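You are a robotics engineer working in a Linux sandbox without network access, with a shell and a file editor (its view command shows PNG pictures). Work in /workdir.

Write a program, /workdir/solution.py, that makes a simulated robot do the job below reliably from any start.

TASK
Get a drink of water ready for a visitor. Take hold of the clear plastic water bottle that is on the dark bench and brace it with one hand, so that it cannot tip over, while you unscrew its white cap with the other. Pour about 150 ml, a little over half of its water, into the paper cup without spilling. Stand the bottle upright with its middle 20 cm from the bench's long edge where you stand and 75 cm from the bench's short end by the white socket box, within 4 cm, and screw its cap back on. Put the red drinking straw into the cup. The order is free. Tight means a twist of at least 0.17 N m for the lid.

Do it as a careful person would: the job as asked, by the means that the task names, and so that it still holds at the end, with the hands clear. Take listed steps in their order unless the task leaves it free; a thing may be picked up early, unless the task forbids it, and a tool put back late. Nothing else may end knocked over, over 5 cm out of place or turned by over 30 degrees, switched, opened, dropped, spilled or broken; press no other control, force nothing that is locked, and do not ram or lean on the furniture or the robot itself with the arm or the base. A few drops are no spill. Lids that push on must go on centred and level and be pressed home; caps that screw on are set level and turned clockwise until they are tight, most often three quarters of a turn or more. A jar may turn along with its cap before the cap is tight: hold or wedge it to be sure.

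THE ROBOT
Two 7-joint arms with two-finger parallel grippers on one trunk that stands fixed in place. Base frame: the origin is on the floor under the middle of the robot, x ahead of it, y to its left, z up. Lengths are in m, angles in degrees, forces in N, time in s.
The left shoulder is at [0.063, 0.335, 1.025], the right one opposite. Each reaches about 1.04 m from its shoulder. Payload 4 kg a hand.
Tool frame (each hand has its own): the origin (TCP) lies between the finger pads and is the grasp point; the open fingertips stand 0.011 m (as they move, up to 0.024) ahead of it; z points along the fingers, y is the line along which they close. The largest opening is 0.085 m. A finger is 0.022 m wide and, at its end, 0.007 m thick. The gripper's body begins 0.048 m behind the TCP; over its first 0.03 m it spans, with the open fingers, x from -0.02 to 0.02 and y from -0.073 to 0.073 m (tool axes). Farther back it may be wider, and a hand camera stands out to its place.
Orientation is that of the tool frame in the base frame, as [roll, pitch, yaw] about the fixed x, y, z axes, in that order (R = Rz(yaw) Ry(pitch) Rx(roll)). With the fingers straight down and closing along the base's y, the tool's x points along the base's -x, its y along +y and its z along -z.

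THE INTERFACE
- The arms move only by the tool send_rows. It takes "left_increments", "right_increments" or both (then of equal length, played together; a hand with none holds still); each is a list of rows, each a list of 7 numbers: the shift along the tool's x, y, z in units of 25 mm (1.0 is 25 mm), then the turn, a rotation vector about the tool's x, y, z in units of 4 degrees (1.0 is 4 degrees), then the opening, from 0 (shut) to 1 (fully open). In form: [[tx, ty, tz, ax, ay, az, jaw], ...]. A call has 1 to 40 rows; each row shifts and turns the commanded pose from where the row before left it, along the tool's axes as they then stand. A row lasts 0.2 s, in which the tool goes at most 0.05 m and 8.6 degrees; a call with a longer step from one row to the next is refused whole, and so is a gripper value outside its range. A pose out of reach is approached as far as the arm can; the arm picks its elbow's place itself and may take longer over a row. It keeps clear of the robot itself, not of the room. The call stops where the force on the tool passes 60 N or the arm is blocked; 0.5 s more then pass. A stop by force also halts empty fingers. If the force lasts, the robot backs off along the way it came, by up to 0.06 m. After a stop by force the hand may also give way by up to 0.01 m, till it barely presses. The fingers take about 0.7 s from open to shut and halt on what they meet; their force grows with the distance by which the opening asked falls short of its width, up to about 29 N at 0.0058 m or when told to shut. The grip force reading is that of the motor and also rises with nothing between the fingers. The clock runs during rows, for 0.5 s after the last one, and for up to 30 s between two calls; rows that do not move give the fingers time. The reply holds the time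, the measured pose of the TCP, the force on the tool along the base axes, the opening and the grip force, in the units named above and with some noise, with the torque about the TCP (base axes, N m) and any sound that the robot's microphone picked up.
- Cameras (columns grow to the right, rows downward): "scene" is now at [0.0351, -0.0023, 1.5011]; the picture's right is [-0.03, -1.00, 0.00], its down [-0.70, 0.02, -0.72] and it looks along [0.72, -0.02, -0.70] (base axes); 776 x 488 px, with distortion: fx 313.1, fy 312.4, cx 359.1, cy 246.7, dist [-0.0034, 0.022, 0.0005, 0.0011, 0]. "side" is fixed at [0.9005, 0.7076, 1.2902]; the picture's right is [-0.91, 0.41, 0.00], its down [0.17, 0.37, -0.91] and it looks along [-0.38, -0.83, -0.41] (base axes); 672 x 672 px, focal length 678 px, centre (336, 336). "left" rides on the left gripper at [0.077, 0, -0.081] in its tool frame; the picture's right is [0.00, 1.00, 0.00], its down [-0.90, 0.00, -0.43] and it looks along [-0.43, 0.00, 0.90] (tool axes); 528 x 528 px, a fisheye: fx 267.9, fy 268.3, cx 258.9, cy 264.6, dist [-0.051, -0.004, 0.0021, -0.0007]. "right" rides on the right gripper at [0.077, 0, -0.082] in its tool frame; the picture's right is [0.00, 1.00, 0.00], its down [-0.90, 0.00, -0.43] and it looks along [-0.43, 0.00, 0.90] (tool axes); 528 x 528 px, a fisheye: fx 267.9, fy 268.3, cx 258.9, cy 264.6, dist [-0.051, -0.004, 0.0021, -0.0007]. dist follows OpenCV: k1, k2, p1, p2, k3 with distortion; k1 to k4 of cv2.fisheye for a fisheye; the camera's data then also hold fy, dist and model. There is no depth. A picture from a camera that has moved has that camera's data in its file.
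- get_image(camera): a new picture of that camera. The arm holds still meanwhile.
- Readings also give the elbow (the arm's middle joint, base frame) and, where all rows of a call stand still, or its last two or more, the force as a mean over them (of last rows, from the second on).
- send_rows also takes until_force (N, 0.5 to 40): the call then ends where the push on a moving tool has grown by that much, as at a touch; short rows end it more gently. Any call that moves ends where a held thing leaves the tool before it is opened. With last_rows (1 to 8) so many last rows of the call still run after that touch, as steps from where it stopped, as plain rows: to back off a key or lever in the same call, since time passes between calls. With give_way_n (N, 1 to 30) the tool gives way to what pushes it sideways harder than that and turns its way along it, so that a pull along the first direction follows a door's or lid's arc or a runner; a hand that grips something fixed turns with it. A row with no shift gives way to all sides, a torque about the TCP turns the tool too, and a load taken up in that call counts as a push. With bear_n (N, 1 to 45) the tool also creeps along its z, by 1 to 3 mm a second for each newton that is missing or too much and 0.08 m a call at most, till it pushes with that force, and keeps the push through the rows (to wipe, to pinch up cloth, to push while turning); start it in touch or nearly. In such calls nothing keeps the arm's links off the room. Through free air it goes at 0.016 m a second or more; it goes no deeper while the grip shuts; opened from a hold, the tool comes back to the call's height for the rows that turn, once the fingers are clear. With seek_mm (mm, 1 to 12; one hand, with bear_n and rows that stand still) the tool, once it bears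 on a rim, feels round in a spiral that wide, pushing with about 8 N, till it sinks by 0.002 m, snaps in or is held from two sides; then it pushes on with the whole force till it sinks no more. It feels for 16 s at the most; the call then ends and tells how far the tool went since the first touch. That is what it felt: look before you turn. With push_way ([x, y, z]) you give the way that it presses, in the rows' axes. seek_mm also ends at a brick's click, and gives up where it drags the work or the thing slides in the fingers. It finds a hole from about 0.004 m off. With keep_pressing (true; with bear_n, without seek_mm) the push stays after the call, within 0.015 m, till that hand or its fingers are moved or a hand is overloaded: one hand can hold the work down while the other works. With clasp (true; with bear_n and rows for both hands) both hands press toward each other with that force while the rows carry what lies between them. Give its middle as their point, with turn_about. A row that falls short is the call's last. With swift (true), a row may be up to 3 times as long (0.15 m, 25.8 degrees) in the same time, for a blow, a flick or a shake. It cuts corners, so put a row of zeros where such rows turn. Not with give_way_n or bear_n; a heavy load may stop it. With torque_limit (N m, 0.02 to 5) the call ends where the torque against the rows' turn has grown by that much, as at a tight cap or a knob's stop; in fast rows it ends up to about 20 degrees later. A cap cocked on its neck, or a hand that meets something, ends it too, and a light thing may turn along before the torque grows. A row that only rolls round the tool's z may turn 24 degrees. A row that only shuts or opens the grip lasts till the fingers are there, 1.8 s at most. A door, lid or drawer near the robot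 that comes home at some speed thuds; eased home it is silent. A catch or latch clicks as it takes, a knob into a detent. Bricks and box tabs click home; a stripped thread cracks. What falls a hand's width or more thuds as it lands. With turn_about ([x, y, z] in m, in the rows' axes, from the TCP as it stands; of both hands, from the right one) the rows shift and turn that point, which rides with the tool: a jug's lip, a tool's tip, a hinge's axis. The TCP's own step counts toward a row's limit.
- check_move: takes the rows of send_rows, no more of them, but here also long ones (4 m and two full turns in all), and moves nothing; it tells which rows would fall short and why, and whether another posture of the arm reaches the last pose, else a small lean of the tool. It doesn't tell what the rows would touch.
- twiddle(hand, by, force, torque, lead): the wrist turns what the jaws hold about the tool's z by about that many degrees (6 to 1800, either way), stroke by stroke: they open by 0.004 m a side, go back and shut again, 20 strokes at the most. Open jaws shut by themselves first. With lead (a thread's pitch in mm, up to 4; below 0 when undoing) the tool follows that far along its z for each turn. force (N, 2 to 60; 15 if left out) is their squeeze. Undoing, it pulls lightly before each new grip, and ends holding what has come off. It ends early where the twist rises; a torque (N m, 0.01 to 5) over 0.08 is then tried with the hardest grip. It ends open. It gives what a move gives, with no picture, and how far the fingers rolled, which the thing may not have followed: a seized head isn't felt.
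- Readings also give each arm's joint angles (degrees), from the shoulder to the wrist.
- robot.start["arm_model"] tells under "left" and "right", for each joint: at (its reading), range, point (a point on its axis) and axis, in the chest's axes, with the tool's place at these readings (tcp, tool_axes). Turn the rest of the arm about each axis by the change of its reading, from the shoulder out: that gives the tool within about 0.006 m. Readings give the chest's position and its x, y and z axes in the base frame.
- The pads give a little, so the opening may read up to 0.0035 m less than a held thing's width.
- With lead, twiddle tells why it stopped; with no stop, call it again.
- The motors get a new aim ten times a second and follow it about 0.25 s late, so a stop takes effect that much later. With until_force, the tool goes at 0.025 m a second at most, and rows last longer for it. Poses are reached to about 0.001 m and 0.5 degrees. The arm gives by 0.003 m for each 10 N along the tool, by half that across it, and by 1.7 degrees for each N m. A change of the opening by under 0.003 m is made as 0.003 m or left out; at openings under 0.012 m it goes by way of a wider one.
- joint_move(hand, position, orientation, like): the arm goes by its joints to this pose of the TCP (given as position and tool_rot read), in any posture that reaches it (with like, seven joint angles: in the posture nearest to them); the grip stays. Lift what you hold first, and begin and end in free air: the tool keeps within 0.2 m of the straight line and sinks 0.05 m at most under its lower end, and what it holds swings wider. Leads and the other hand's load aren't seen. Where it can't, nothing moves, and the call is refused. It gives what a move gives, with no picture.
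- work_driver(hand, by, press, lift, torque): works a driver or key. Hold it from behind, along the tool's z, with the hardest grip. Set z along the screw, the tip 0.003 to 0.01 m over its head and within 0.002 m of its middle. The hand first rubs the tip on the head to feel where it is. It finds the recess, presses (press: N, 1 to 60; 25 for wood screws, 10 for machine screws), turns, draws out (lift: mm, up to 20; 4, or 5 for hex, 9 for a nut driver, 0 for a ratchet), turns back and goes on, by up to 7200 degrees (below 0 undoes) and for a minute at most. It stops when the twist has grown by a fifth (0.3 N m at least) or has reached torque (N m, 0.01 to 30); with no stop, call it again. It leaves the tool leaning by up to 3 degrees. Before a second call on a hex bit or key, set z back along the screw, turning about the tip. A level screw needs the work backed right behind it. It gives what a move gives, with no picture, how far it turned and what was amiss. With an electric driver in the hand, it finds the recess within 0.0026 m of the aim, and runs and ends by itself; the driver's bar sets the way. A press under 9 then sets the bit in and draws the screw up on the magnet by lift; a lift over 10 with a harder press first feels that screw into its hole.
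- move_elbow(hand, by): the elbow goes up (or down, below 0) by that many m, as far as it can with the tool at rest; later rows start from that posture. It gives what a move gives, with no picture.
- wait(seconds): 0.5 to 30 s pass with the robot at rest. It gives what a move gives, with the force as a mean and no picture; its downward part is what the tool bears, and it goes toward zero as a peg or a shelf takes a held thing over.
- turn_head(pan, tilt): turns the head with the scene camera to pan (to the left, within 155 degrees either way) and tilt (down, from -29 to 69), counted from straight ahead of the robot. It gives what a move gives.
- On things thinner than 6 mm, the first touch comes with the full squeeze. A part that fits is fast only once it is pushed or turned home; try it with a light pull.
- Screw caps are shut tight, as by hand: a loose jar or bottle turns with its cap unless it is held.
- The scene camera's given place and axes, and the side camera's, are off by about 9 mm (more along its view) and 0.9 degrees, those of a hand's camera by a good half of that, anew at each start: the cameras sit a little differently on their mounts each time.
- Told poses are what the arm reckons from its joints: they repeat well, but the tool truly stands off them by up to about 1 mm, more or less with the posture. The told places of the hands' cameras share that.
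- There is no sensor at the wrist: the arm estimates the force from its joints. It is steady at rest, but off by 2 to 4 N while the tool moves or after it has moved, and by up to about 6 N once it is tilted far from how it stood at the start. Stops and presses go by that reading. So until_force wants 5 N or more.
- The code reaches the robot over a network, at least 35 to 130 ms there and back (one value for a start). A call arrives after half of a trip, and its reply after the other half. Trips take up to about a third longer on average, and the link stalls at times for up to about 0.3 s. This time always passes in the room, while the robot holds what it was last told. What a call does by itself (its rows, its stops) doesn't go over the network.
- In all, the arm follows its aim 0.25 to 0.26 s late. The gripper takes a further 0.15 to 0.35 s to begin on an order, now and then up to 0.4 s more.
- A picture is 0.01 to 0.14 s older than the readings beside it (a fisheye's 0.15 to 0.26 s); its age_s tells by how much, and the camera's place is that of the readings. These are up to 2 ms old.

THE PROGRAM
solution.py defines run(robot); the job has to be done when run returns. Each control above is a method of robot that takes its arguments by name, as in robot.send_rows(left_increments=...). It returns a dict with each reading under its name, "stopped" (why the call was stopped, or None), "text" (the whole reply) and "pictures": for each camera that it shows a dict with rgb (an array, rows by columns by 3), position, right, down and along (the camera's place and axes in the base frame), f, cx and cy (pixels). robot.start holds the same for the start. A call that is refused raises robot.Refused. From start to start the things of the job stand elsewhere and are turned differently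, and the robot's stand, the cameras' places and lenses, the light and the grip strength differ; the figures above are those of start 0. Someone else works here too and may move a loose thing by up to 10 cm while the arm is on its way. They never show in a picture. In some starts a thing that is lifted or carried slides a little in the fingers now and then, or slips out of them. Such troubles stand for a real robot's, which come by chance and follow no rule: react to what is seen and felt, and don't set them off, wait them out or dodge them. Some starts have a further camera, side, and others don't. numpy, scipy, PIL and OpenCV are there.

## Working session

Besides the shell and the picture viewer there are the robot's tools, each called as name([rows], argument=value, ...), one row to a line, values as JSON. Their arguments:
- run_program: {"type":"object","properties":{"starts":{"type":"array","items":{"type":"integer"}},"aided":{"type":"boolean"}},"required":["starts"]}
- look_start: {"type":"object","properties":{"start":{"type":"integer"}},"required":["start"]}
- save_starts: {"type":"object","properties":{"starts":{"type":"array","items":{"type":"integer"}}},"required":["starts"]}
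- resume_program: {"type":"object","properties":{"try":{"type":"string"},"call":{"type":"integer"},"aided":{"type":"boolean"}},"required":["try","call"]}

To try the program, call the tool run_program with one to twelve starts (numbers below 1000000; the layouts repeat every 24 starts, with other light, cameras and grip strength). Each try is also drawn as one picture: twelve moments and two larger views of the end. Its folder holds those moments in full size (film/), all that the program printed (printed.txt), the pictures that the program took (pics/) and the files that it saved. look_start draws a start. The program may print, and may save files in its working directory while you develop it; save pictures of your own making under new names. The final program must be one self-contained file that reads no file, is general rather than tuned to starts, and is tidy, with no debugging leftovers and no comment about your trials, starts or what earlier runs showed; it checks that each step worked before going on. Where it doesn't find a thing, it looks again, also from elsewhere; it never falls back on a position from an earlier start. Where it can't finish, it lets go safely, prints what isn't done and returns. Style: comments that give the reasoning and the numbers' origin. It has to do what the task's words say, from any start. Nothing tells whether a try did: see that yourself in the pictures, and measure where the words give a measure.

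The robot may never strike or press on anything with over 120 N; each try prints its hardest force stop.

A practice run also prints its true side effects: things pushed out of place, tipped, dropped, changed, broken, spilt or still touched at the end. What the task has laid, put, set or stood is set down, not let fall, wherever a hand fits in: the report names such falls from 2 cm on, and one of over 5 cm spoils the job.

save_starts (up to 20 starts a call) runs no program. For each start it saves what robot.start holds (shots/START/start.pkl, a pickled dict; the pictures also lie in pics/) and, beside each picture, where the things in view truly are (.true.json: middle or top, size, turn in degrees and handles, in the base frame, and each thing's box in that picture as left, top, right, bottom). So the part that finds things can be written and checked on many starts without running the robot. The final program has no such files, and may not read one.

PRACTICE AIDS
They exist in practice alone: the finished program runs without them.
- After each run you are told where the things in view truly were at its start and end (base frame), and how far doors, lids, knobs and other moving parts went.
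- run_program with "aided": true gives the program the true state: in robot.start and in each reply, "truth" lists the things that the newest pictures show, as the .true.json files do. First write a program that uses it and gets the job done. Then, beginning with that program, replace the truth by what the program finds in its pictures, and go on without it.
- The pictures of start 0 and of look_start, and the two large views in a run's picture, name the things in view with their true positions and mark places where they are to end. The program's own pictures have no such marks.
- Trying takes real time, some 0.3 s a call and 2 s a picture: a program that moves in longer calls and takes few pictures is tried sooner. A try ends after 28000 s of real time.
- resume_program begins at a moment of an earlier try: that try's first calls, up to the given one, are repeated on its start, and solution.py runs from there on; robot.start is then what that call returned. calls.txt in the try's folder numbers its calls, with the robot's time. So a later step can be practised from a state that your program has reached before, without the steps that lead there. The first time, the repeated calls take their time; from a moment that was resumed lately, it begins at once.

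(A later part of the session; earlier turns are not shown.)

```bash
cd /workdir && sed -n 480,780p dev/p4_job.py
```

```text
    def come_to_cup(self):
        """Bring the upright bottle beside the cup in two stages, each turned so as to see the cup past it."""
        stages = [(0.08, 25), (0.0, 20)]
        for _ in range(6):
            gap, aside = stages[0]
            planned, yaw = self.cup, self.pour_yaw()
            self.carry(self.pour_pose(0)[0] + gap * heading(yaw + 90), yaw - aside)
            # Past 7 mm of slide the bottle has tipped by some 3 degrees, and its mouth would stray.
            cup = self.sight(find_cup, self.check_hold(0.007), self.cup)
            self.cup = self.hunt('cup', lambda views: self.pick_out(find_cup, views)) if cup is None else cup
            if cup is not None and apart(cup, planned) < 0.03:
                stages.pop(0)
                if not stages:
                    return
        raise Failure("the cup can't be seen from beside it")

    def gauge_cup(self):
        """At 75 degrees nothing runs yet and the camera looks into the cup: the cup's exact place and content."""
        view = self.check_hold()
        foot, quality = fit_lip(view, find_cup(view, self.cup, (0.02, 0.02))[0])
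        if quality < 0.35:
            raise Failure('the cup is not under the bottle')
        self.cup = foot[:2]
        return foot, water_in_cup(view, foot, 2 * POUR_ML)

    def pour(self):
        """Tilt by small steps, reading the cup's water line after each.

        Once the water runs, each degree brings about 20 ml, of which some 8 ml are still to come when
        the line is read. The bottle is then tilted back and the line read at rest; if need be, more follows.
        """
        rig = self.rig
        self.take_bottle()
        self.come_to_cup()
        rig.move('right', self.pour_pose(0), step=0.012, angle=3)
        try:
            self.tilt(0, 75, angle=3)
            foot, ml = self.gauge_cup()
            tilt = 78
            for _ in range(3):
                ml = ml or 0
                if ml > POUR_ML - 14:
                    return
                reached, most = 75, ml + 30
                while ml < POUR_ML - 14 and tilt < 99:      # by 99 degrees the bottle is nearly empty
                    step = float(np.clip((POUR_ML - 8 - ml) / 22, 0.5, 2))
                    tilt, most = tilt + step, most + 35 * step
                    self.tilt(reached, tilt, angle=0.7 if reached > 75 else 1.5)
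                    reached = tilt
                    seen = water_in_cup(rig.look('right', settle=2), foot, most)
                    self.feel_bottle()
                    if seen:
                        ml, most = seen, seen + 30
                    elif ml or tilt > 91:                   # water must be in the cup by now, but it isn't seen
                        break
                self.tilt(reached, 75)
                rig.call('wait', seconds=1)
                foot, ml = self.gauge_cup()
                if ml is None:
                    raise Failure('no water shows in the cup')
            if ml < POUR_ML - 25:
                raise Failure(f'only {ml:.0f} ml came out')
        finally:
            self.tilt(float(np.degrees(np.arccos(np.clip(rig.pose('right')[1][2, 0], -1, 1)))), 0, angle=3)

    def goal(self):
        return np.array([self.edge + FROM_EDGE, self.end + FROM_END])

    def clear_goal(self):
        """A straw that lies at the bottle's place, or too near it for the hand to pass, goes in the cup first."""
        if find_straw(self.rig.look('left'), at(self.goal(), STRAW_R), np.eye(3), (0.075, 0.075), 0.04) is not None:
            self.leave_bottle()
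            self.put_straw()

    def stand_bottle(self):
        goal = self.goal()
        if self.in_hand['right'] or self.bottle is None or apart(self.bottle, goal) > 0.02:
            self.take_bottle()
            self.carry(goal, radial('right', goal))
            self.set_down()
            self.back_off()
            self.bottle = self.sight(find_bottle, self.rig.look('right'), goal)
        if self.bottle is None or apart(self.bottle, goal) > 0.02:
            raise Failure('the bottle does not stand at its place')

    # ---- the straw, which the left hand takes while the right one watches

    def plan_insertion(self, tip, along):
        """The poses over and in the cup for a straw with this tip and direction in the tool frame, or None."""
        straight, plans = radial('left', self.cup), []
        plumb = np.degrees(np.arctan2(along[2], -along[0]))     # the dip at which the straw hangs straight down
        for yaw, slant in itertools.product(straight + np.array([0, -15, 15]), (-20, -10, 0, 10, 20, 25)):
            R = aim(yaw, plumb - slant)
            # The tip ends 7 mm over the cup's floor, and off its middle so that a slanted straw clears the lip.
            inside = at(self.cup, CUP_FLOOR + 0.007) + 0.0008 * slant * heading(yaw) - R @ tip, R
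            over = inside[0] - 0.145 * R @ along, R
            way = fill_in([over, inside], 0.04)
            room, spare = clearance(way, hand_balls(0.025), self.posts(True)), slack('left', way)
            if room > 0.005 and spare > 0:
                merit = min(room, 0.025) + min(spare, 0.02) - 1e-4 * (abs(slant) + abs(yaw - straight))
                plans.append((merit, over, inside))
        return max(plans, key=lambda plan: plan[0])[1:] if plans else None

    def plan_straw(self):
        """The straw's ends (the upper one first) and the lean and roll that suit both the pick and the cup.

        The surest grips are tried first. Rolled any farther, the higher finger would pass over the straw.
        """
        straw = self.straw[np.argsort(-self.straw[:, 1])]
        for roll, lean, ends in itertools.product((0, 6, -6), (25, 35, 15, 45), (straw, straw[::-1])):
            p, R = straw_grip(ends, lean, roll)
            way = fill_in([(p + (-0.04, 0, 0.07), R), (p, R)], 0.03)
            if (clearance(way, hand_balls(0.025), self.posts(True)) > 0.008 and slack('left', way) > 0
                    and self.plan_insertion(R.T @ (ends[1] - p), R.T @ unit(ends[1] - ends[0]))):
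                return ends, lean, roll
        raise Failure("the hand can't bring the straw to the cup")

    def watch_pose(self):
        """Where the right hand waits to see the straw over the cup: 0.28 m off, square to the left arm.
        It points 25 degrees short of the cup, which spares its wrist; the fisheye sees the cup all the same."""
        away = radial('left', self.cup) - 90
        return at(self.cup, 0.34) + 0.28 * heading(away), aim(away + 180 - 25, 20)

    def pick_straw(self, ends, lean, roll):
        """Take the straw up off the bench; gives its tip and direction in the tool frame."""
        rig = self.rig
        p, R = straw_grip(ends, lean, roll)
        high = p + (-0.12, 0, 0.3), R
        rig.travel('left', high)
        rig.grip('left', 0.025)
        for offset in ((-0.04, 0, 0.07), (0, 0, 0.012)):
            # From close by the fingers hide the far end; the near one and the direction are what counts.
            seen = self.straw_on_bench(rig.look('left'), least=0.12)
            if seen is not None and (seen[1] - seen[0]) @ (ends[1] - ends[0]) < 0:
                seen = seen[::-1]
            if seen is None or apart(seen[0], ends[0]) > 0.03:
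                raise Failure('the straw is not where it was')
            ends = np.array([seen[0], seen[0] + STRAW_L * unit(seen[1] - seen[0])])
            p, R = straw_grip(ends, lean, roll)
            rig.move('left', (p + offset, R), step=0.02)

        # The fingertips find the bench and then rise a hair, so as not to stick on it and close with a jerk.
        rig.lower('left', p[2] - BENCH_Z - 0.006)
        rig.shift('left', 0.0015 * UP)
        # The straw is a thin tube: it is held from about 6 mm down and crushed under 4.6 mm. The jaws land
        # by chance up to 1 mm off what is asked, so they ask for what is safe till one closing holds.
        for _ in range(15):
            rig.grip('left', 0.0059)
            if rig.light_squeeze('left') > 1:
                break
            rig.grip('left', 0.014)
        else:
            raise Failure('the fingers did not get the straw')
        p, R = self.rest = rig.pose('left')
        self.in_hand['left'] = 'straw'
        rig.shift('left', (-0.02, 0, 0.03), step=0.01)
        rig.move('left', high)
        return R.T @ (ends[1] - p), R.T @ unit(ends[1] - ends[0])

    def feel_straw(self):
        if self.rig.light_squeeze('left') < 0.4:
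            self.in_hand['left'] = None
            raise Failure('the straw has left the hand')

    def insert_straw(self, tip, along):
        """Bring the straw over the cup, see from the side where its tip and the cup are, and put it in."""
        rig, settled = self.rig, False
        for _ in range(4):
            self.feel_straw()
            plan = self.plan_insertion(tip, along)
            if plan is None:
                raise Failure('the straw has turned too far in the fingers')
            over, inside = plan
            rig.move('left', over)
            if settled:
                break
            rig.raise_elbow('left')
            view = rig.look('right')
            seen, cup = held_straw(view, rig.pose('left')), self.sight(find_cup, view, self.cup)
            if seen is None or cup is None:
                self.feel_straw()
                raise Failure("the straw and the cup can't both be seen")
            settled = np.linalg.norm(seen[0] - tip) < 0.02 and apart(cup, self.cup) < 0.02
            (tip, along), self.cup = seen, cup
        else:
            raise Failure("the straw's tip can't be brought over the cup")
        rig.move('left', inside, step=0.015)
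        rig.grip('left', 0.04)
        self.in_hand['left'] = None
        rig.shift('left', 0.02 * UP - 0.07 * inside[1][:, 2])
        rig.shift('left', 0.1 * UP - 0.03 * inside[1][:, 2], step=0.025)

    def straw_in_cup(self, view):
        """Whether a red streak rises from the cup's mouth."""
        across = unit(np.cross(UP, at(self.cup, 0) - view.origin))
        ends = find_straw(view, at(self.cup, 0.16), (UP, across), (0.12, 0.15), 0.05)
        return ends is not None and min(apart(end, self.cup) for end in ends) < CUP_R

    def put_straw(self):
        rig = self.rig
        if self.straw_put:
            return
        ends = self.straw_on_bench(rig.look('left'))
        self.straw = self.hunt('straw', self.pick_out_straw) if ends is None else ends
        grip = self.plan_straw()
        self.rise('right')
        rig.move('right', self.watch_pose())
        cup = self.sight(find_cup, rig.look('right'), self.cup)
        self.cup = self.hunt('cup', lambda views: self.pick_out(find_cup, views)) if cup is None else cup
        if cup is None:
            raise Failure('the cup is not where it was')
        self.insert_straw(*self.pick_straw(*grip))
        # Leaning toward one camera the straw is a mere dot, but then the other has it from the side.
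        self.straw_put = any(self.straw_in_cup(rig.look(hand)) for hand in ('right', 'left'))
        rig.move('left', LOOKOUTS['left'][0])
        if not self.straw_put:
            raise Failure('the straw does not stand in the cup')

    # ---- mishaps

    def lay_down(self):
        """Lay the cap or the straw that the left hand holds on the bench."""
        rig = self.rig
        p, R = self.rest
        if apart(rig.pose('left')[0], p) > 0.04:
            self.rise('left')
            rig.move('left', (p + (-0.12, 0, 0.28), R))
        rig.move('left', (p + 0.025 * UP, R))
        rig.lower('left', p[2] - BENCH_Z - 0.003)
        rig.grip('left', 0.05)
        self.in_hand['left'] = None
        self.rise('left')

    def recover(self):
        """After a failed step: the straw laid down, the left hand away from the bottle, and the bottle
        standing, either in a fresh grip or with the right hand drawn back."""
        rig = self.rig
        if self.in_hand['left'] == 'straw':
            self.lay_down()
        if apart(rig.pose('left')[0], rig.pose('right')[0]) < 0.08:
            self.park_left()
        p, R = rig.pose('right')
        if self.in_hand['right'] == 'bottle':
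            self.put_bottle_by()
            self.close_on_bottle()
        elif p[2] < BENCH_Z + 0.15 and R[2, 0] > 0.8:
            rig.grip('right', FULL_OPEN)
            self.back_off()

    def let_go(self):
        """Set down whatever the hands still hold, and take them clear."""
        self.leave_bottle()
        if self.in_hand['left']:
            self.lay_down()
        for hand in SHOULDER:
            self.rise(hand)


def attempt(action, name):
    try:
        action()
    except Failure as why:
        print(f'While {name}: {why}.')
        return False
    return True


def run(robot):
    job = Job(robot)
    # Each step with its name and the step it can't do without. The straw comes last: it would be in the
    # way of the pouring, and could tip the cup while that is empty.
    steps = [(job.survey, 'finding the things', None),
             (job.open_bottle, 'opening the bottle', job.survey),
             (job.pour, 'pouring the water', job.open_bottle),
             (job.close_bottle, 'screwing the cap back on', job.open_bottle),
             (job.clear_goal, "clearing the bottle's place", job.survey),
             (job.stand_bottle, 'standing the bottle at its place', job.survey),
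             (job.put_straw, 'putting the straw in the cup', job.survey)]
    undone = {}
    for step, name, needed in steps:
        undone[step] = name
        for _ in range(0 if needed in undone else 5):
            if attempt(step, name):
                del undone[step]
                break
            attempt(job.recover, 'recovering')
    if undone:
        attempt(job.let_go, 'letting go')
    print('Not done: ' + ', '.join(undone.values()) + '.' if undone else 'The drink is ready.')
```

```bash
cd /workdir && cat dev/p2_seeing.py; cat dev/log2.py; cat dev/x_res220.py dev/x_fetch.py; cat dev/troubles.py
```

```text
# ------------------------------------------------------------------------------------------------ seeing
#
# A thing is found by trying places for it and asking how well the picture shows the edges that it would
# have there. Each edge's contrast goes through tanh, scaled to that edge's usual size, so a score runs
# from about 0 (nothing there) to 1 whatever the light, and no single bright spot can carry it.

class View:
    """A picture of a hand's fisheye camera, read by points in space."""

    def __init__(self, picture, tool, offset=np.zeros(3), balance=np.ones(3)):
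        self.tool = tool
        self.axes = np.array([picture['right'], picture['down'], picture['along']])
        self.origin = np.array(picture['position']) + tool[1] @ offset
        self.lens = picture['f'], picture['fy'], picture['cx'], picture['cy'], np.array(picture['dist'])
        self.rgb = np.asarray(picture['rgb'], np.float32) * np.float32(balance)
        red, green, blue = np.moveaxis(cv2.GaussianBlur(self.rgb, (0, 0), 0.7), -1, 0)
        level = (red + green + blue) / 3 + 25      # the 25 keeps the grain in dark parts from counting
        self.light = np.log(level)
        self.blue = (blue - red) / level
        self.red = (red - green) / level

    def pixels(self, points):
        fx, fy, cx, cy, k = self.lens
        x, y, z = np.moveaxis((points - self.origin) @ self.axes.T, -1, 0)
        aside = np.hypot(x, y) + 1e-12
        angle = np.arctan2(aside, z)
        bent = angle * np.polyval([*k[::-1], 1], angle * angle) / aside
        outside = angle > np.radians(61)           # the lens's round picture ends here
        return np.where(outside, -9, cx + fx * bent * x), np.where(outside, -9, cy + fy * bent * y)

    def read(self, image, points):
        """The image's values at these points; nan for those out of sight."""
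        u, v = self.pixels(points)
        return ndimage.map_coordinates(image, [v, u], order=1, cval=np.nan)

    def step(self, image, points, way):
        """How much the image rises across these points, from a way before them to a way after."""
        return np.nan_to_num(self.read(image, points + way) - self.read(image, points - way))

    def from_tool(self, points):
        return self.tool[0] + points @ self.tool[1].T

    def arc(self, feet, axis, height, radius, angles):
        """Points on a circle round an axis, for each of several feet; angle 0 faces the camera.

        With them come the outward direction and the one square to the circle as the camera sees it,
        which leads up on the near side and inward on the far side.
        """
        middle = (feet + height * axis)[:, None]
        side = unit(np.cross(axis, self.origin - middle))
        angles = np.radians(angles)[:, None]
        outward = np.cos(angles) * np.cross(side, axis) + np.sin(angles) * side
        points = middle + radius * outward
        return points, outward, unit(np.cross(self.origin - points, np.cross(axis, outward)))


def search(score, centre, span, steps, rounds):
    """The best point and its score on a grid round centre, refined round by round."""
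    centre, span = np.array(centre, float), np.array(span, float)
    steps = np.broadcast_to(steps, centre.shape)
    for _ in range(rounds):
        axes = [np.linspace(c - s, c + s, n) for c, s, n in zip(centre, span, steps)]
        grid = np.stack(np.meshgrid(*axes, indexing='ij'), -1).reshape(-1, len(centre))
        values = np.nan_to_num(score(grid), nan=-1)
        centre = grid[np.argmax(values)]
        span, steps = 2 * span / (steps - 1), np.full(len(centre), 7)
    return centre, values.max()


def calibrate(picture, tool):
    """How far the camera stands off its told place, the gains that undo its colour cast, and the score.

    Each fingertip has a light grey strip on the camera's side, at a known place while the jaws are
    fully open. Fitting the two brings the camera's error of some 5 mm down to about 1 mm near the hand.
    """
    view = View(picture, tool)
    x, ys, zs = 0.0084, (0.045, 0.0505), (-0.0265, 0.0087)
    along, across = np.linspace(*zs, 12)[1:-1], np.linspace(*ys, 6)[1:-1]
    rim = [(y, z, dy, 0) for y, dy in zip(ys, (1, -1)) for z in along]
    rim += [(y, z, 0, dz) for z, dz in zip(zs, (1, -1)) for y in across]
    points, inward = np.hsplit(np.array([(x, s * y, z, 0, s * dy, dz) for y, z, dy, dz in rim for s in (-1, 1)]), 2)

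    def contrast(offsets):
        return view.step(view.light, view.from_tool(points - offsets[:, None]), 0.0008 * inward @ tool[1].T).mean(axis=1)

    offset, quality = search(contrast, np.zeros(3), [0.021, 0.018, 0.027], (29, 25, 23), 4)
    middle = view.from_tool(np.array([(x, s * np.mean(ys), z) for s in (-1, 1) for z in along]) - offset)
    colour = np.array([view.read(view.rgb[..., c], middle).mean() for c in range(3)])
    return offset, colour.mean() / colour, quality


def find_border(view, centre, inward, length):
    """Where a border of the bench runs, within 0.2 m of centre: a thin bright trim with blue carpet beyond."""
    run = np.linspace(-0.5, 0.5, 40)[:, None]

    def score(tried):
        shift, skew = tried.T[..., None, None]
        points = at(centre, 0) + length * run * np.cross(UP, inward) + (shift + length * skew * run) * inward
        inside, outside = (view.read(view.light, points + s * 0.007 * inward) for s in (1, -1))
        trim = np.nan_to_num(view.read(view.light, points) - np.maximum(inside, outside - 0.4))
        carpet = np.maximum(view.step(view.blue, points, -0.012 * inward), 0)
        return (np.tanh(trim / 0.4) + np.tanh(carpet / 0.3)).mean(axis=1) / 2

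    (shift, _), quality = search(score, [0, 0], [0.2, 0.05], (135, 9), 3)
    return (at(centre, 0) @ inward + shift) if quality > 0.4 else None


def label_foot(view, feet, axis, reach):
    """The lower edge of the blue band at the label's foot, read a reach either side of it."""
    points, _, up = view.arc(feet, axis, *LABEL_FOOT, np.linspace(-55, 55, 9))
    return np.tanh(view.step(view.blue, points, reach * up) / 0.3).mean(axis=1)


def find_bottle(view, centre, span):
    """The place and score of the bottle, standing. The plastic hardly shows, so this goes by label and cap."""
    def score(places, reach):
        feet = at(places, 0)
        points, _, up = view.arc(feet, UP, *LABEL_TOP, np.linspace(-65, 65, 9))
        top = np.tanh(view.step(view.light, points, -reach * up) / 0.4).mean(axis=1)
        sides = []
        for circle in ((0.117, 0.0325), (0.125, 0.0325), (0.133, 0.0324), (0.140, 0.031)):
            points = view.arc(feet, UP, *circle, np.array([-75, 75]))[0]
            inward = reach * unit(np.cross(UP, view.origin - points)) * np.array([[1], [-1]])
            sides.append(np.tanh(view.step(view.light, points, inward) / 0.6 + view.step(view.blue, points, inward) / 0.4))
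        cap = view.read(view.light, view.arc(feet, UP, CAP_TOP - 0.005, 0.6 * CAP_R, np.arange(0, 360, 60))[0])
        neck = view.read(view.light, view.arc(feet, UP, 0.172, 0.02, np.array([-50, 50]))[0])
        white = np.tanh(np.nan_to_num(cap.min(axis=1) - neck.mean(axis=1)) / 0.4)
        return (2 * label_foot(view, feet, UP, reach) + top + np.mean(sides, axis=(0, 2)) + np.maximum(white, 0)) / 5

    place, quality = search(lambda p: score(p, 0.003), centre[:2], span, (np.array(span) / 0.002).astype(int) + 1, 2)
    pixel = np.linalg.norm(at(place, 0.13) - view.origin) / view.lens[0]
    return search(lambda p: score(p, max(1.2 * pixel, 0.001)), place, [0.006, 0.006], 9, 3)[0], quality


def grip_height(view):
    """How high up the bottle the jaws hold it, going by the label's foot, and how blue the band there is."""
    p, up = view.tool[0], view.tool[1][:, 0]
    height = search(lambda h: label_foot(view, p - h * up, up, 0.001), [GRIP_H + 0.01], [0.025], 51, 2)[0][0]
    band = view.arc(p[None], up, LABEL_FOOT[0] + 0.003 - height, LABEL_FOOT[1], np.linspace(-35, 35, 9))[0]
    return height, view.read(view.blue, band).mean()


def cap_score(view, tops, axis, reach):
    """A white disc: the far half of its top edge and the near part of its lower edge."""
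    white = view.light - view.blue
    far, _, inward = view.arc(tops, axis, 0, CAP_R, np.arange(90, 271, 10))
    near, _, up = view.arc(tops, axis, -CAP_H, CAP_R, np.arange(-60, 61, 15))
    return (2 * np.tanh(view.step(white, far, reach * inward) / 0.6).mean(axis=1)
            + np.tanh(view.step(white, near, reach * up) / 0.6).mean(axis=1)) / 3


def ring_score(view, tops, axis, reach):
    """The white ring, 3 mm wide, round the bottle's open neck."""
    points, outward, _ = view.arc(tops, axis, 0, NECK_RING[1], np.arange(0, 360, 10))
    ring = view.read(view.light, points)
    beside = [view.read(view.light, points + s * (0.0016 + reach) * outward) for s in (-1, 1)]
    return np.tanh((ring - np.array(beside)) / 0.5).mean(axis=(0, 2))


def find_top(view, score, height, place):
    """The place and score of the cap or the neck's ring, seen from above."""
    for span, reach in ((0.03, 0.002), (0.003, 0.0008)):
        place, quality = search(lambda p: score(view, at(p, height), UP, reach), place[:2], [span, span], 31, 2)
    return place, quality


def held_cap(view):
    """How far the held cap sits off the middle along the tool's x; the jaws centre it in y.

    Its rounded far edge makes the fit fall 1.8 mm short.
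    """
    def score(xz):
        return cap_score(view, view.from_tool(np.insert(xz, 1, 0, axis=1)), -view.tool[1][:, 2], 0.0008)
    return search(score, [0, 0.008], [0.014, 0.014], 29, 3)[0][0] + 0.0018


def find_cap(view, centre, span):
    """The place and score of the cap lying on the bench, either way up: a white spot, dark all round."""
    def score(places):
        circles = (view.arc(at(places, 0), UP, CAP_H / 2, r * CAP_R, np.arange(0, 360, 20))[0] for r in (0.7, 1.7))
        spot, round_it = (view.read(view.light - np.abs(view.blue), circle) for circle in circles)
        return np.tanh(spot.min(axis=1) - round_it.max(axis=1))

    return search(score, centre[:2], span, (np.array(span) / 0.002).astype(int) + 1, 2)


def upside_down(view, cap):
    """Whether the cap on the bench shows its hollow, whose shade is darker than the 3 mm rim round it."""
    circles = (view.arc(at(cap, 0)[None], UP, CAP_H, CAP_R - r, np.arange(0, 360, 10))[0] for r in (0.0018, 0.005))
    rim, inside = (view.read(view.light, circle).mean() for circle in circles)
    return rim - inside > 0.08


def far_lip(view, feet, reach):
    points, _, inward = view.arc(feet, UP, *CUP_LIP, np.arange(70, 291, 10))
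    return np.tanh(view.step(view.light, points - LIP_R * inward, reach * inward) / 0.4).mean(axis=1)


def find_cup(view, centre, span):
    """The place and score of the cup: a white mouth with a round lip, over a brown sleeve with a dark stripe."""
    def score(places):
        feet = at(places, 0)
        points, _, up = view.arc(feet, UP, *SLEEVE_TOP, np.linspace(-70, 70, 9))
        sleeve = np.tanh(view.step(view.blue, points, 0.003 * up) / 0.25).mean(axis=1)
        points, _, up = view.arc(feet, UP, *STRIPE_TOP, np.linspace(-60, 60, 9))
        stripe = np.tanh(view.step(view.light - view.blue, points, 0.003 * up) / 0.6).mean(axis=1)
        mouth = view.arc(feet, UP, CUP_H, 0.028, np.arange(0, 360, 45))[0]
        white = view.read(view.light - np.abs(view.blue) - np.median(view.light), mouth)
        white = np.tanh(np.nan_to_num(white) / 0.5).mean(axis=1)
        return np.maximum(white, 0) * (2 * far_lip(view, feet, 0.003) + 2 * sleeve + stripe) / 5

    return search(score, centre[:2], span, (np.array(span) / 0.002).astype(int) + 1, 3)


def fit_lip(view, place):
    """The cup's foot, with its height free, fitted to the lip from close by; and the score.

    The free height takes up what is left of the camera's error, so that the water line is then
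    measured against the cup itself. Up to a third of the lip can be out of sight; that isn't held against it.
    """
    def score(feet):
        points, _, inward = view.arc(feet, UP, *CUP_LIP, np.arange(-50, 51, 10))
        near = np.tanh(view.step(view.light, points + LIP_R * inward, -0.001 * inward) / 0.3).mean(axis=1)
        return (2 * far_lip(view, feet, 0.001) + near) / 3

    foot, quality = search(score, at(place, 0), [0.009] * 3, 13, 3)
    in_sight = np.isfinite(view.read(view.light, view.arc(foot[None], UP, CUP_H, CUP_R + 0.002, np.arange(0, 360, 10))[0]))
    return foot, quality / max(in_sight.mean(), 0.5)


def water_in_cup(view, foot, most):
    """The ml of water in the cup, up to most; None if no water line shows.

    The line is sought on the far inner wall, which is darker and bluer below it. That wall is a cone
    of 0.030 m radius at the foot, widening by 0.107 m per m.
    """
    heights = np.arange(0.010, 0.085, 0.0005)
    radii, floor = 0.030 + 0.107 * heights, 0.030 + 0.107 * CUP_FLOOR
    ml = 1e6 * np.pi / 3 * (floor ** 2 + floor * radii + radii ** 2) * (heights - CUP_FLOOR)
    wall = np.array([view.arc(foot[None], UP, h, r, np.linspace(130, 230, 21))[0][0]
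                     for h, r, v in zip(heights, radii, ml) if v <= most])
    line = np.tanh(view.step(view.light, wall, 0.0015 * UP) / 0.25 - view.step(view.blue, wall, 0.0015 * UP) / 0.12)
    line = ndimage.uniform_filter1d(line, 5, axis=1)
    return float(np.median(ml[line.argmax(axis=0)])) if np.median(line.max(axis=0)) > 0.4 else None


def find_straw(view, centre, plane, span, least):
    """The two ends of the longest thin red streak in a plane, if it is at least that long, or else None."""
    a, b = (np.arange(-s, s, 0.002) for s in span)
    grid = centre + a[:, None, None] * plane[0] + b[None, :, None] * plane[1]
    red = np.nan_to_num(view.read(view.red, grid))
    labels, _ = ndimage.label(red > 0.3, np.ones((3, 3)))
    ends = None
    for k, box in enumerate(ndimage.find_objects(labels), 1):
        inside = labels[box] == k
        points, redness = grid[box][inside], red[box][inside]
        points = points[redness > 0.55 * np.percentile(redness, 90)]    # the blurred fringe is left out
        if len(points) < 30:
            continue
        middle = points.mean(axis=0)
        axes = np.linalg.svd(points - middle, full_matrices=False)[2]
        along, across = axes[:2] @ (points - middle).T
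        if across.std() < 0.005 and least < np.ptp(along) < STRAW_L + 0.04:
            least, ends = np.ptp(along), np.array([middle + along.min() * axes[0], middle + along.max() * axes[0]])
    return ends


def held_straw(view, pose):
    """Tip and direction, in its tool frame, of the straw in a hand at that pose; None if it doesn't show.

    The straw can only turn and slide in the plane of the pads, so one view from the side places it.
    It is traced from the fingertips for as far as it stays redder than both its sides.
    """
    reach = np.arange(0.02, 0.22, 0.002)

    def lines(tried):
        angle, offset = np.radians(tried[:, 0]), tried[:, 1:]
        along = np.stack([-np.cos(angle), 0 * angle, np.sin(angle)], -1)
        across = np.cross(along, (0, -1, 0))
        return (FINGERTIP + offset * across)[:, None] + reach[:, None] * along[:, None], along, across

    def ridge(tried):
        points, _, across = lines(tried)
        on, *beside = (view.read(view.red, pose[0] + (points + d * across[:, None]) @ pose[1].T) for d in (0, 0.009, -0.009))
        return np.tanh(np.nan_to_num(on - np.maximum(*beside)) / 0.3)

    best, quality = search(lambda tried: ridge(tried)[:, reach < 0.11].mean(axis=1), [45, 0], [50, 0.02], (51, 21), 3)
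    points, along, _ = lines(best[None])
    return (points[0, np.argmax(np.cumsum(ridge(best[None])[0] - 0.4))], along[0]) if quality > 0.5 else None




# ---- development only
import pickle, inspect, traceback
np.set_printoptions(precision=4, suppress=True, linewidth=200)
SHOTS = []; LOGF = open('log.txt', 'w'); TRUTH = {}; NCALL = [0]
def note(*a): print(*a, file=LOGF, flush=True)
def where():
    names = [f.function for f in inspect.stack(0)[2:]]
    return '<'.join(n for n in names if hasattr(Job, n) and not n.startswith('_'))
_call = Rig.call
def call(self, name, **arguments):
    NCALL[0] += 1
    try: reply = _call(self, name, **arguments)
    except Failure as e:
        note('   REFUSED', e); raise
    tag = where()
    if name == 'get_image':
        cam = arguments['camera']; fresh = {}
        for t in reply.get('truth', []):
            if t['name'] in ('water bottle', 'paper cup', 'lid', 'drinking straw', 'demo bench'):
                if t['name'] == 'water bottle' and t['centre'][1] < -0.55: continue
                TRUTH[t['name']] = fresh[t['name']] = t
        pic = dict(reply['pictures'][cam]); pic['rgb'] = cv2.imencode('.png', pic['rgb'][..., ::-1])[1].tobytes()
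        SHOTS.append(dict(tag=tag, cam=cam, pic=pic, truth=dict(TRUTH), fresh=list(fresh), now={k: v for k, v in self.now.items() if k not in ('pictures', 'truth', 'text')}))
        note('%3d pic' % NCALL[0], len(SHOTS) - 1, cam, tag, ' '.join('%s%s/%s' % (k[-3:], v['centre'], v['tilt']) for k, v in fresh.items() if 'centre' in v))
    elif name != 'wait':
        hand = arguments.get('hand') or ('left' if 'left_increments' in arguments else 'right')
        extra = [l for l in reply['text'].split('\n') if not l.startswith(('t:', 'left_', 'right_', 'chest', 'head', 'left joints', 'right joints'))]
        note('%3d' % NCALL[0], '%.1f' % reply['t'], name[:5], hand[0], tag.split('<')[0], reply[hand + '_position'], 'q', [round(q) for q in reply[hand + '_joint angles']], 'F', reply[hand + '_contact_force'], 'w', reply[hand + '_grip_width'], reply[hand + '_grasp_force'], ' | '.join(extra)[:200])
    return reply
Rig.call = call
def traced(f):
    def g(*a, **k):
        r = f(*a, **k)
        note('      >', f.__name__, str(r).replace('\n', ' ').replace('array', '').replace('np.float64', '')[:150]); return r
    g.__name__ = f.__name__
    return g
_seen = dict(SEEN)
for _n in 'calibrate find_border find_bottle grip_height find_top held_cap find_cap upside_down find_cup fit_lip water_in_cup find_straw held_straw'.split():
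    _f = globals()[_n]; globals()[_n] = traced(_f)
    if _f in _seen: SEEN[globals()[_n]] = _seen[_f]
_run = run
def run(robot):
    try: _run(robot)
    except Exception:
        note(traceback.format_exc()); raise
    finally: pickle.dump(SHOTS, open('shots.pkl', 'wb'))

CALS={'left':[[0.00122, 0.00194, -0.00435], [0.97576, 1.00697, 1.01825]],'right':[[-0.00094, 0.00083, -0.00688], [0.97391, 0.99499, 1.03287]]}
def resumed(robot, held=True, cap=False):
    job=Job(robot); rig=job.rig
    job.edge,job.end=0.6111,-0.55; job.cup=np.array([0.765,-0.273]); job.straw=np.array([[0.7132,0.3041,0.7935],[0.712,0.0781,0.7935]])
    rig.cameras={h:[np.array(c) for c in CALS[h]] for h in CALS}
    job.rest=at((0.715,0.53),CAP_H+CAP_DEPTH),aim(0,90)
    if held:
        rig.opening['right']=HOLD; job.in_hand['right']='bottle'; job.bottle=rig.pose('right')[0][:2]; job.standing=rig.pose('right')[0][2]<0.895
        job.grip_reading=grip_height(rig.look('right'))
    rig.opening['left']=0.0
    if cap: job.in_hand['left']='cap'
    return job
def _run(robot):
    global upside_down
    job=resumed(robot); rig=job.rig; job.opened=True
    if job.holds_cap() and attempt(job.rest_cap,'resting'):
        rig.grip('left',0.045); rig.shift('left',0.03*UP); rig.grip('left',0.0)
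    real=upside_down; once=[True]
    def fake(view,cap):
        r=real(view,cap); print('upside down',r,cap,TRUTH['lid']['centre'],TRUTH['lid']['tilt'])
        return once.pop() if once else r
    upside_down=fake
    for k in range(3):
        if attempt(job.close_bottle,'closing'): break
        attempt(job.recover,'recovering')
    job.stand_bottle(); rig.look('left')
import sys; sys.path.insert(0,'/workdir/dev')
from ds import *
from scipy.spatial.transform import Rotation
import itertools
def pose(now,h): return np.array(now[h+'_position']),Rotation.from_euler('xyz',now[h+'_tool_rot'],degrees=True).as_matrix()
A=load(sys.argv[1])
for run,S in itertools.groupby(A,key=lambda s:s['run']):
    S=list(S); last={}; out=[]
    for s in S:
        for name,hand,lo,hi in (('water bottle','right',0.04,0.068),('lid','left',0.02,0.036),('drinking straw','left',0.001,0.0075),('paper cup',None,0,0)):
            if name not in s['fresh']: continue
            c=np.array(s['truth'][name]['centre']); held=hand and lo<s['now'][hand+'_grip_width']<hi
            if name=='lid' and (not held or 'straw' in s['tag']): last.pop(name,None); continue
            if held: p,R=pose(s['now'],hand); c=R.T@(c-p)
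            if name in last and last[name][0]==held and np.linalg.norm(c-last[name][1])>0.005:
                out.append('%s %s #%d %s d=%s tilt %s'%(name[-6:],'SLID' if held else 'MOVED',s['i'],s['tag'],np.round((c-last[name][1])*1000).astype(int),s['truth'][name]['tilt']))
            last[name]=(held,c)
    L=open('/workdir/runs/'+run+'/log.txt').read() if glob.glob('/workdir/runs/'+run+'/log.txt') else ''
    for l in L.split('\n'):
        if 'heard' in l or 'out of reach' in l: out.append(l[:22].strip()+' '+l[l.find(' w ')+15:][:90])
    print(run,'; '.join(out))
```

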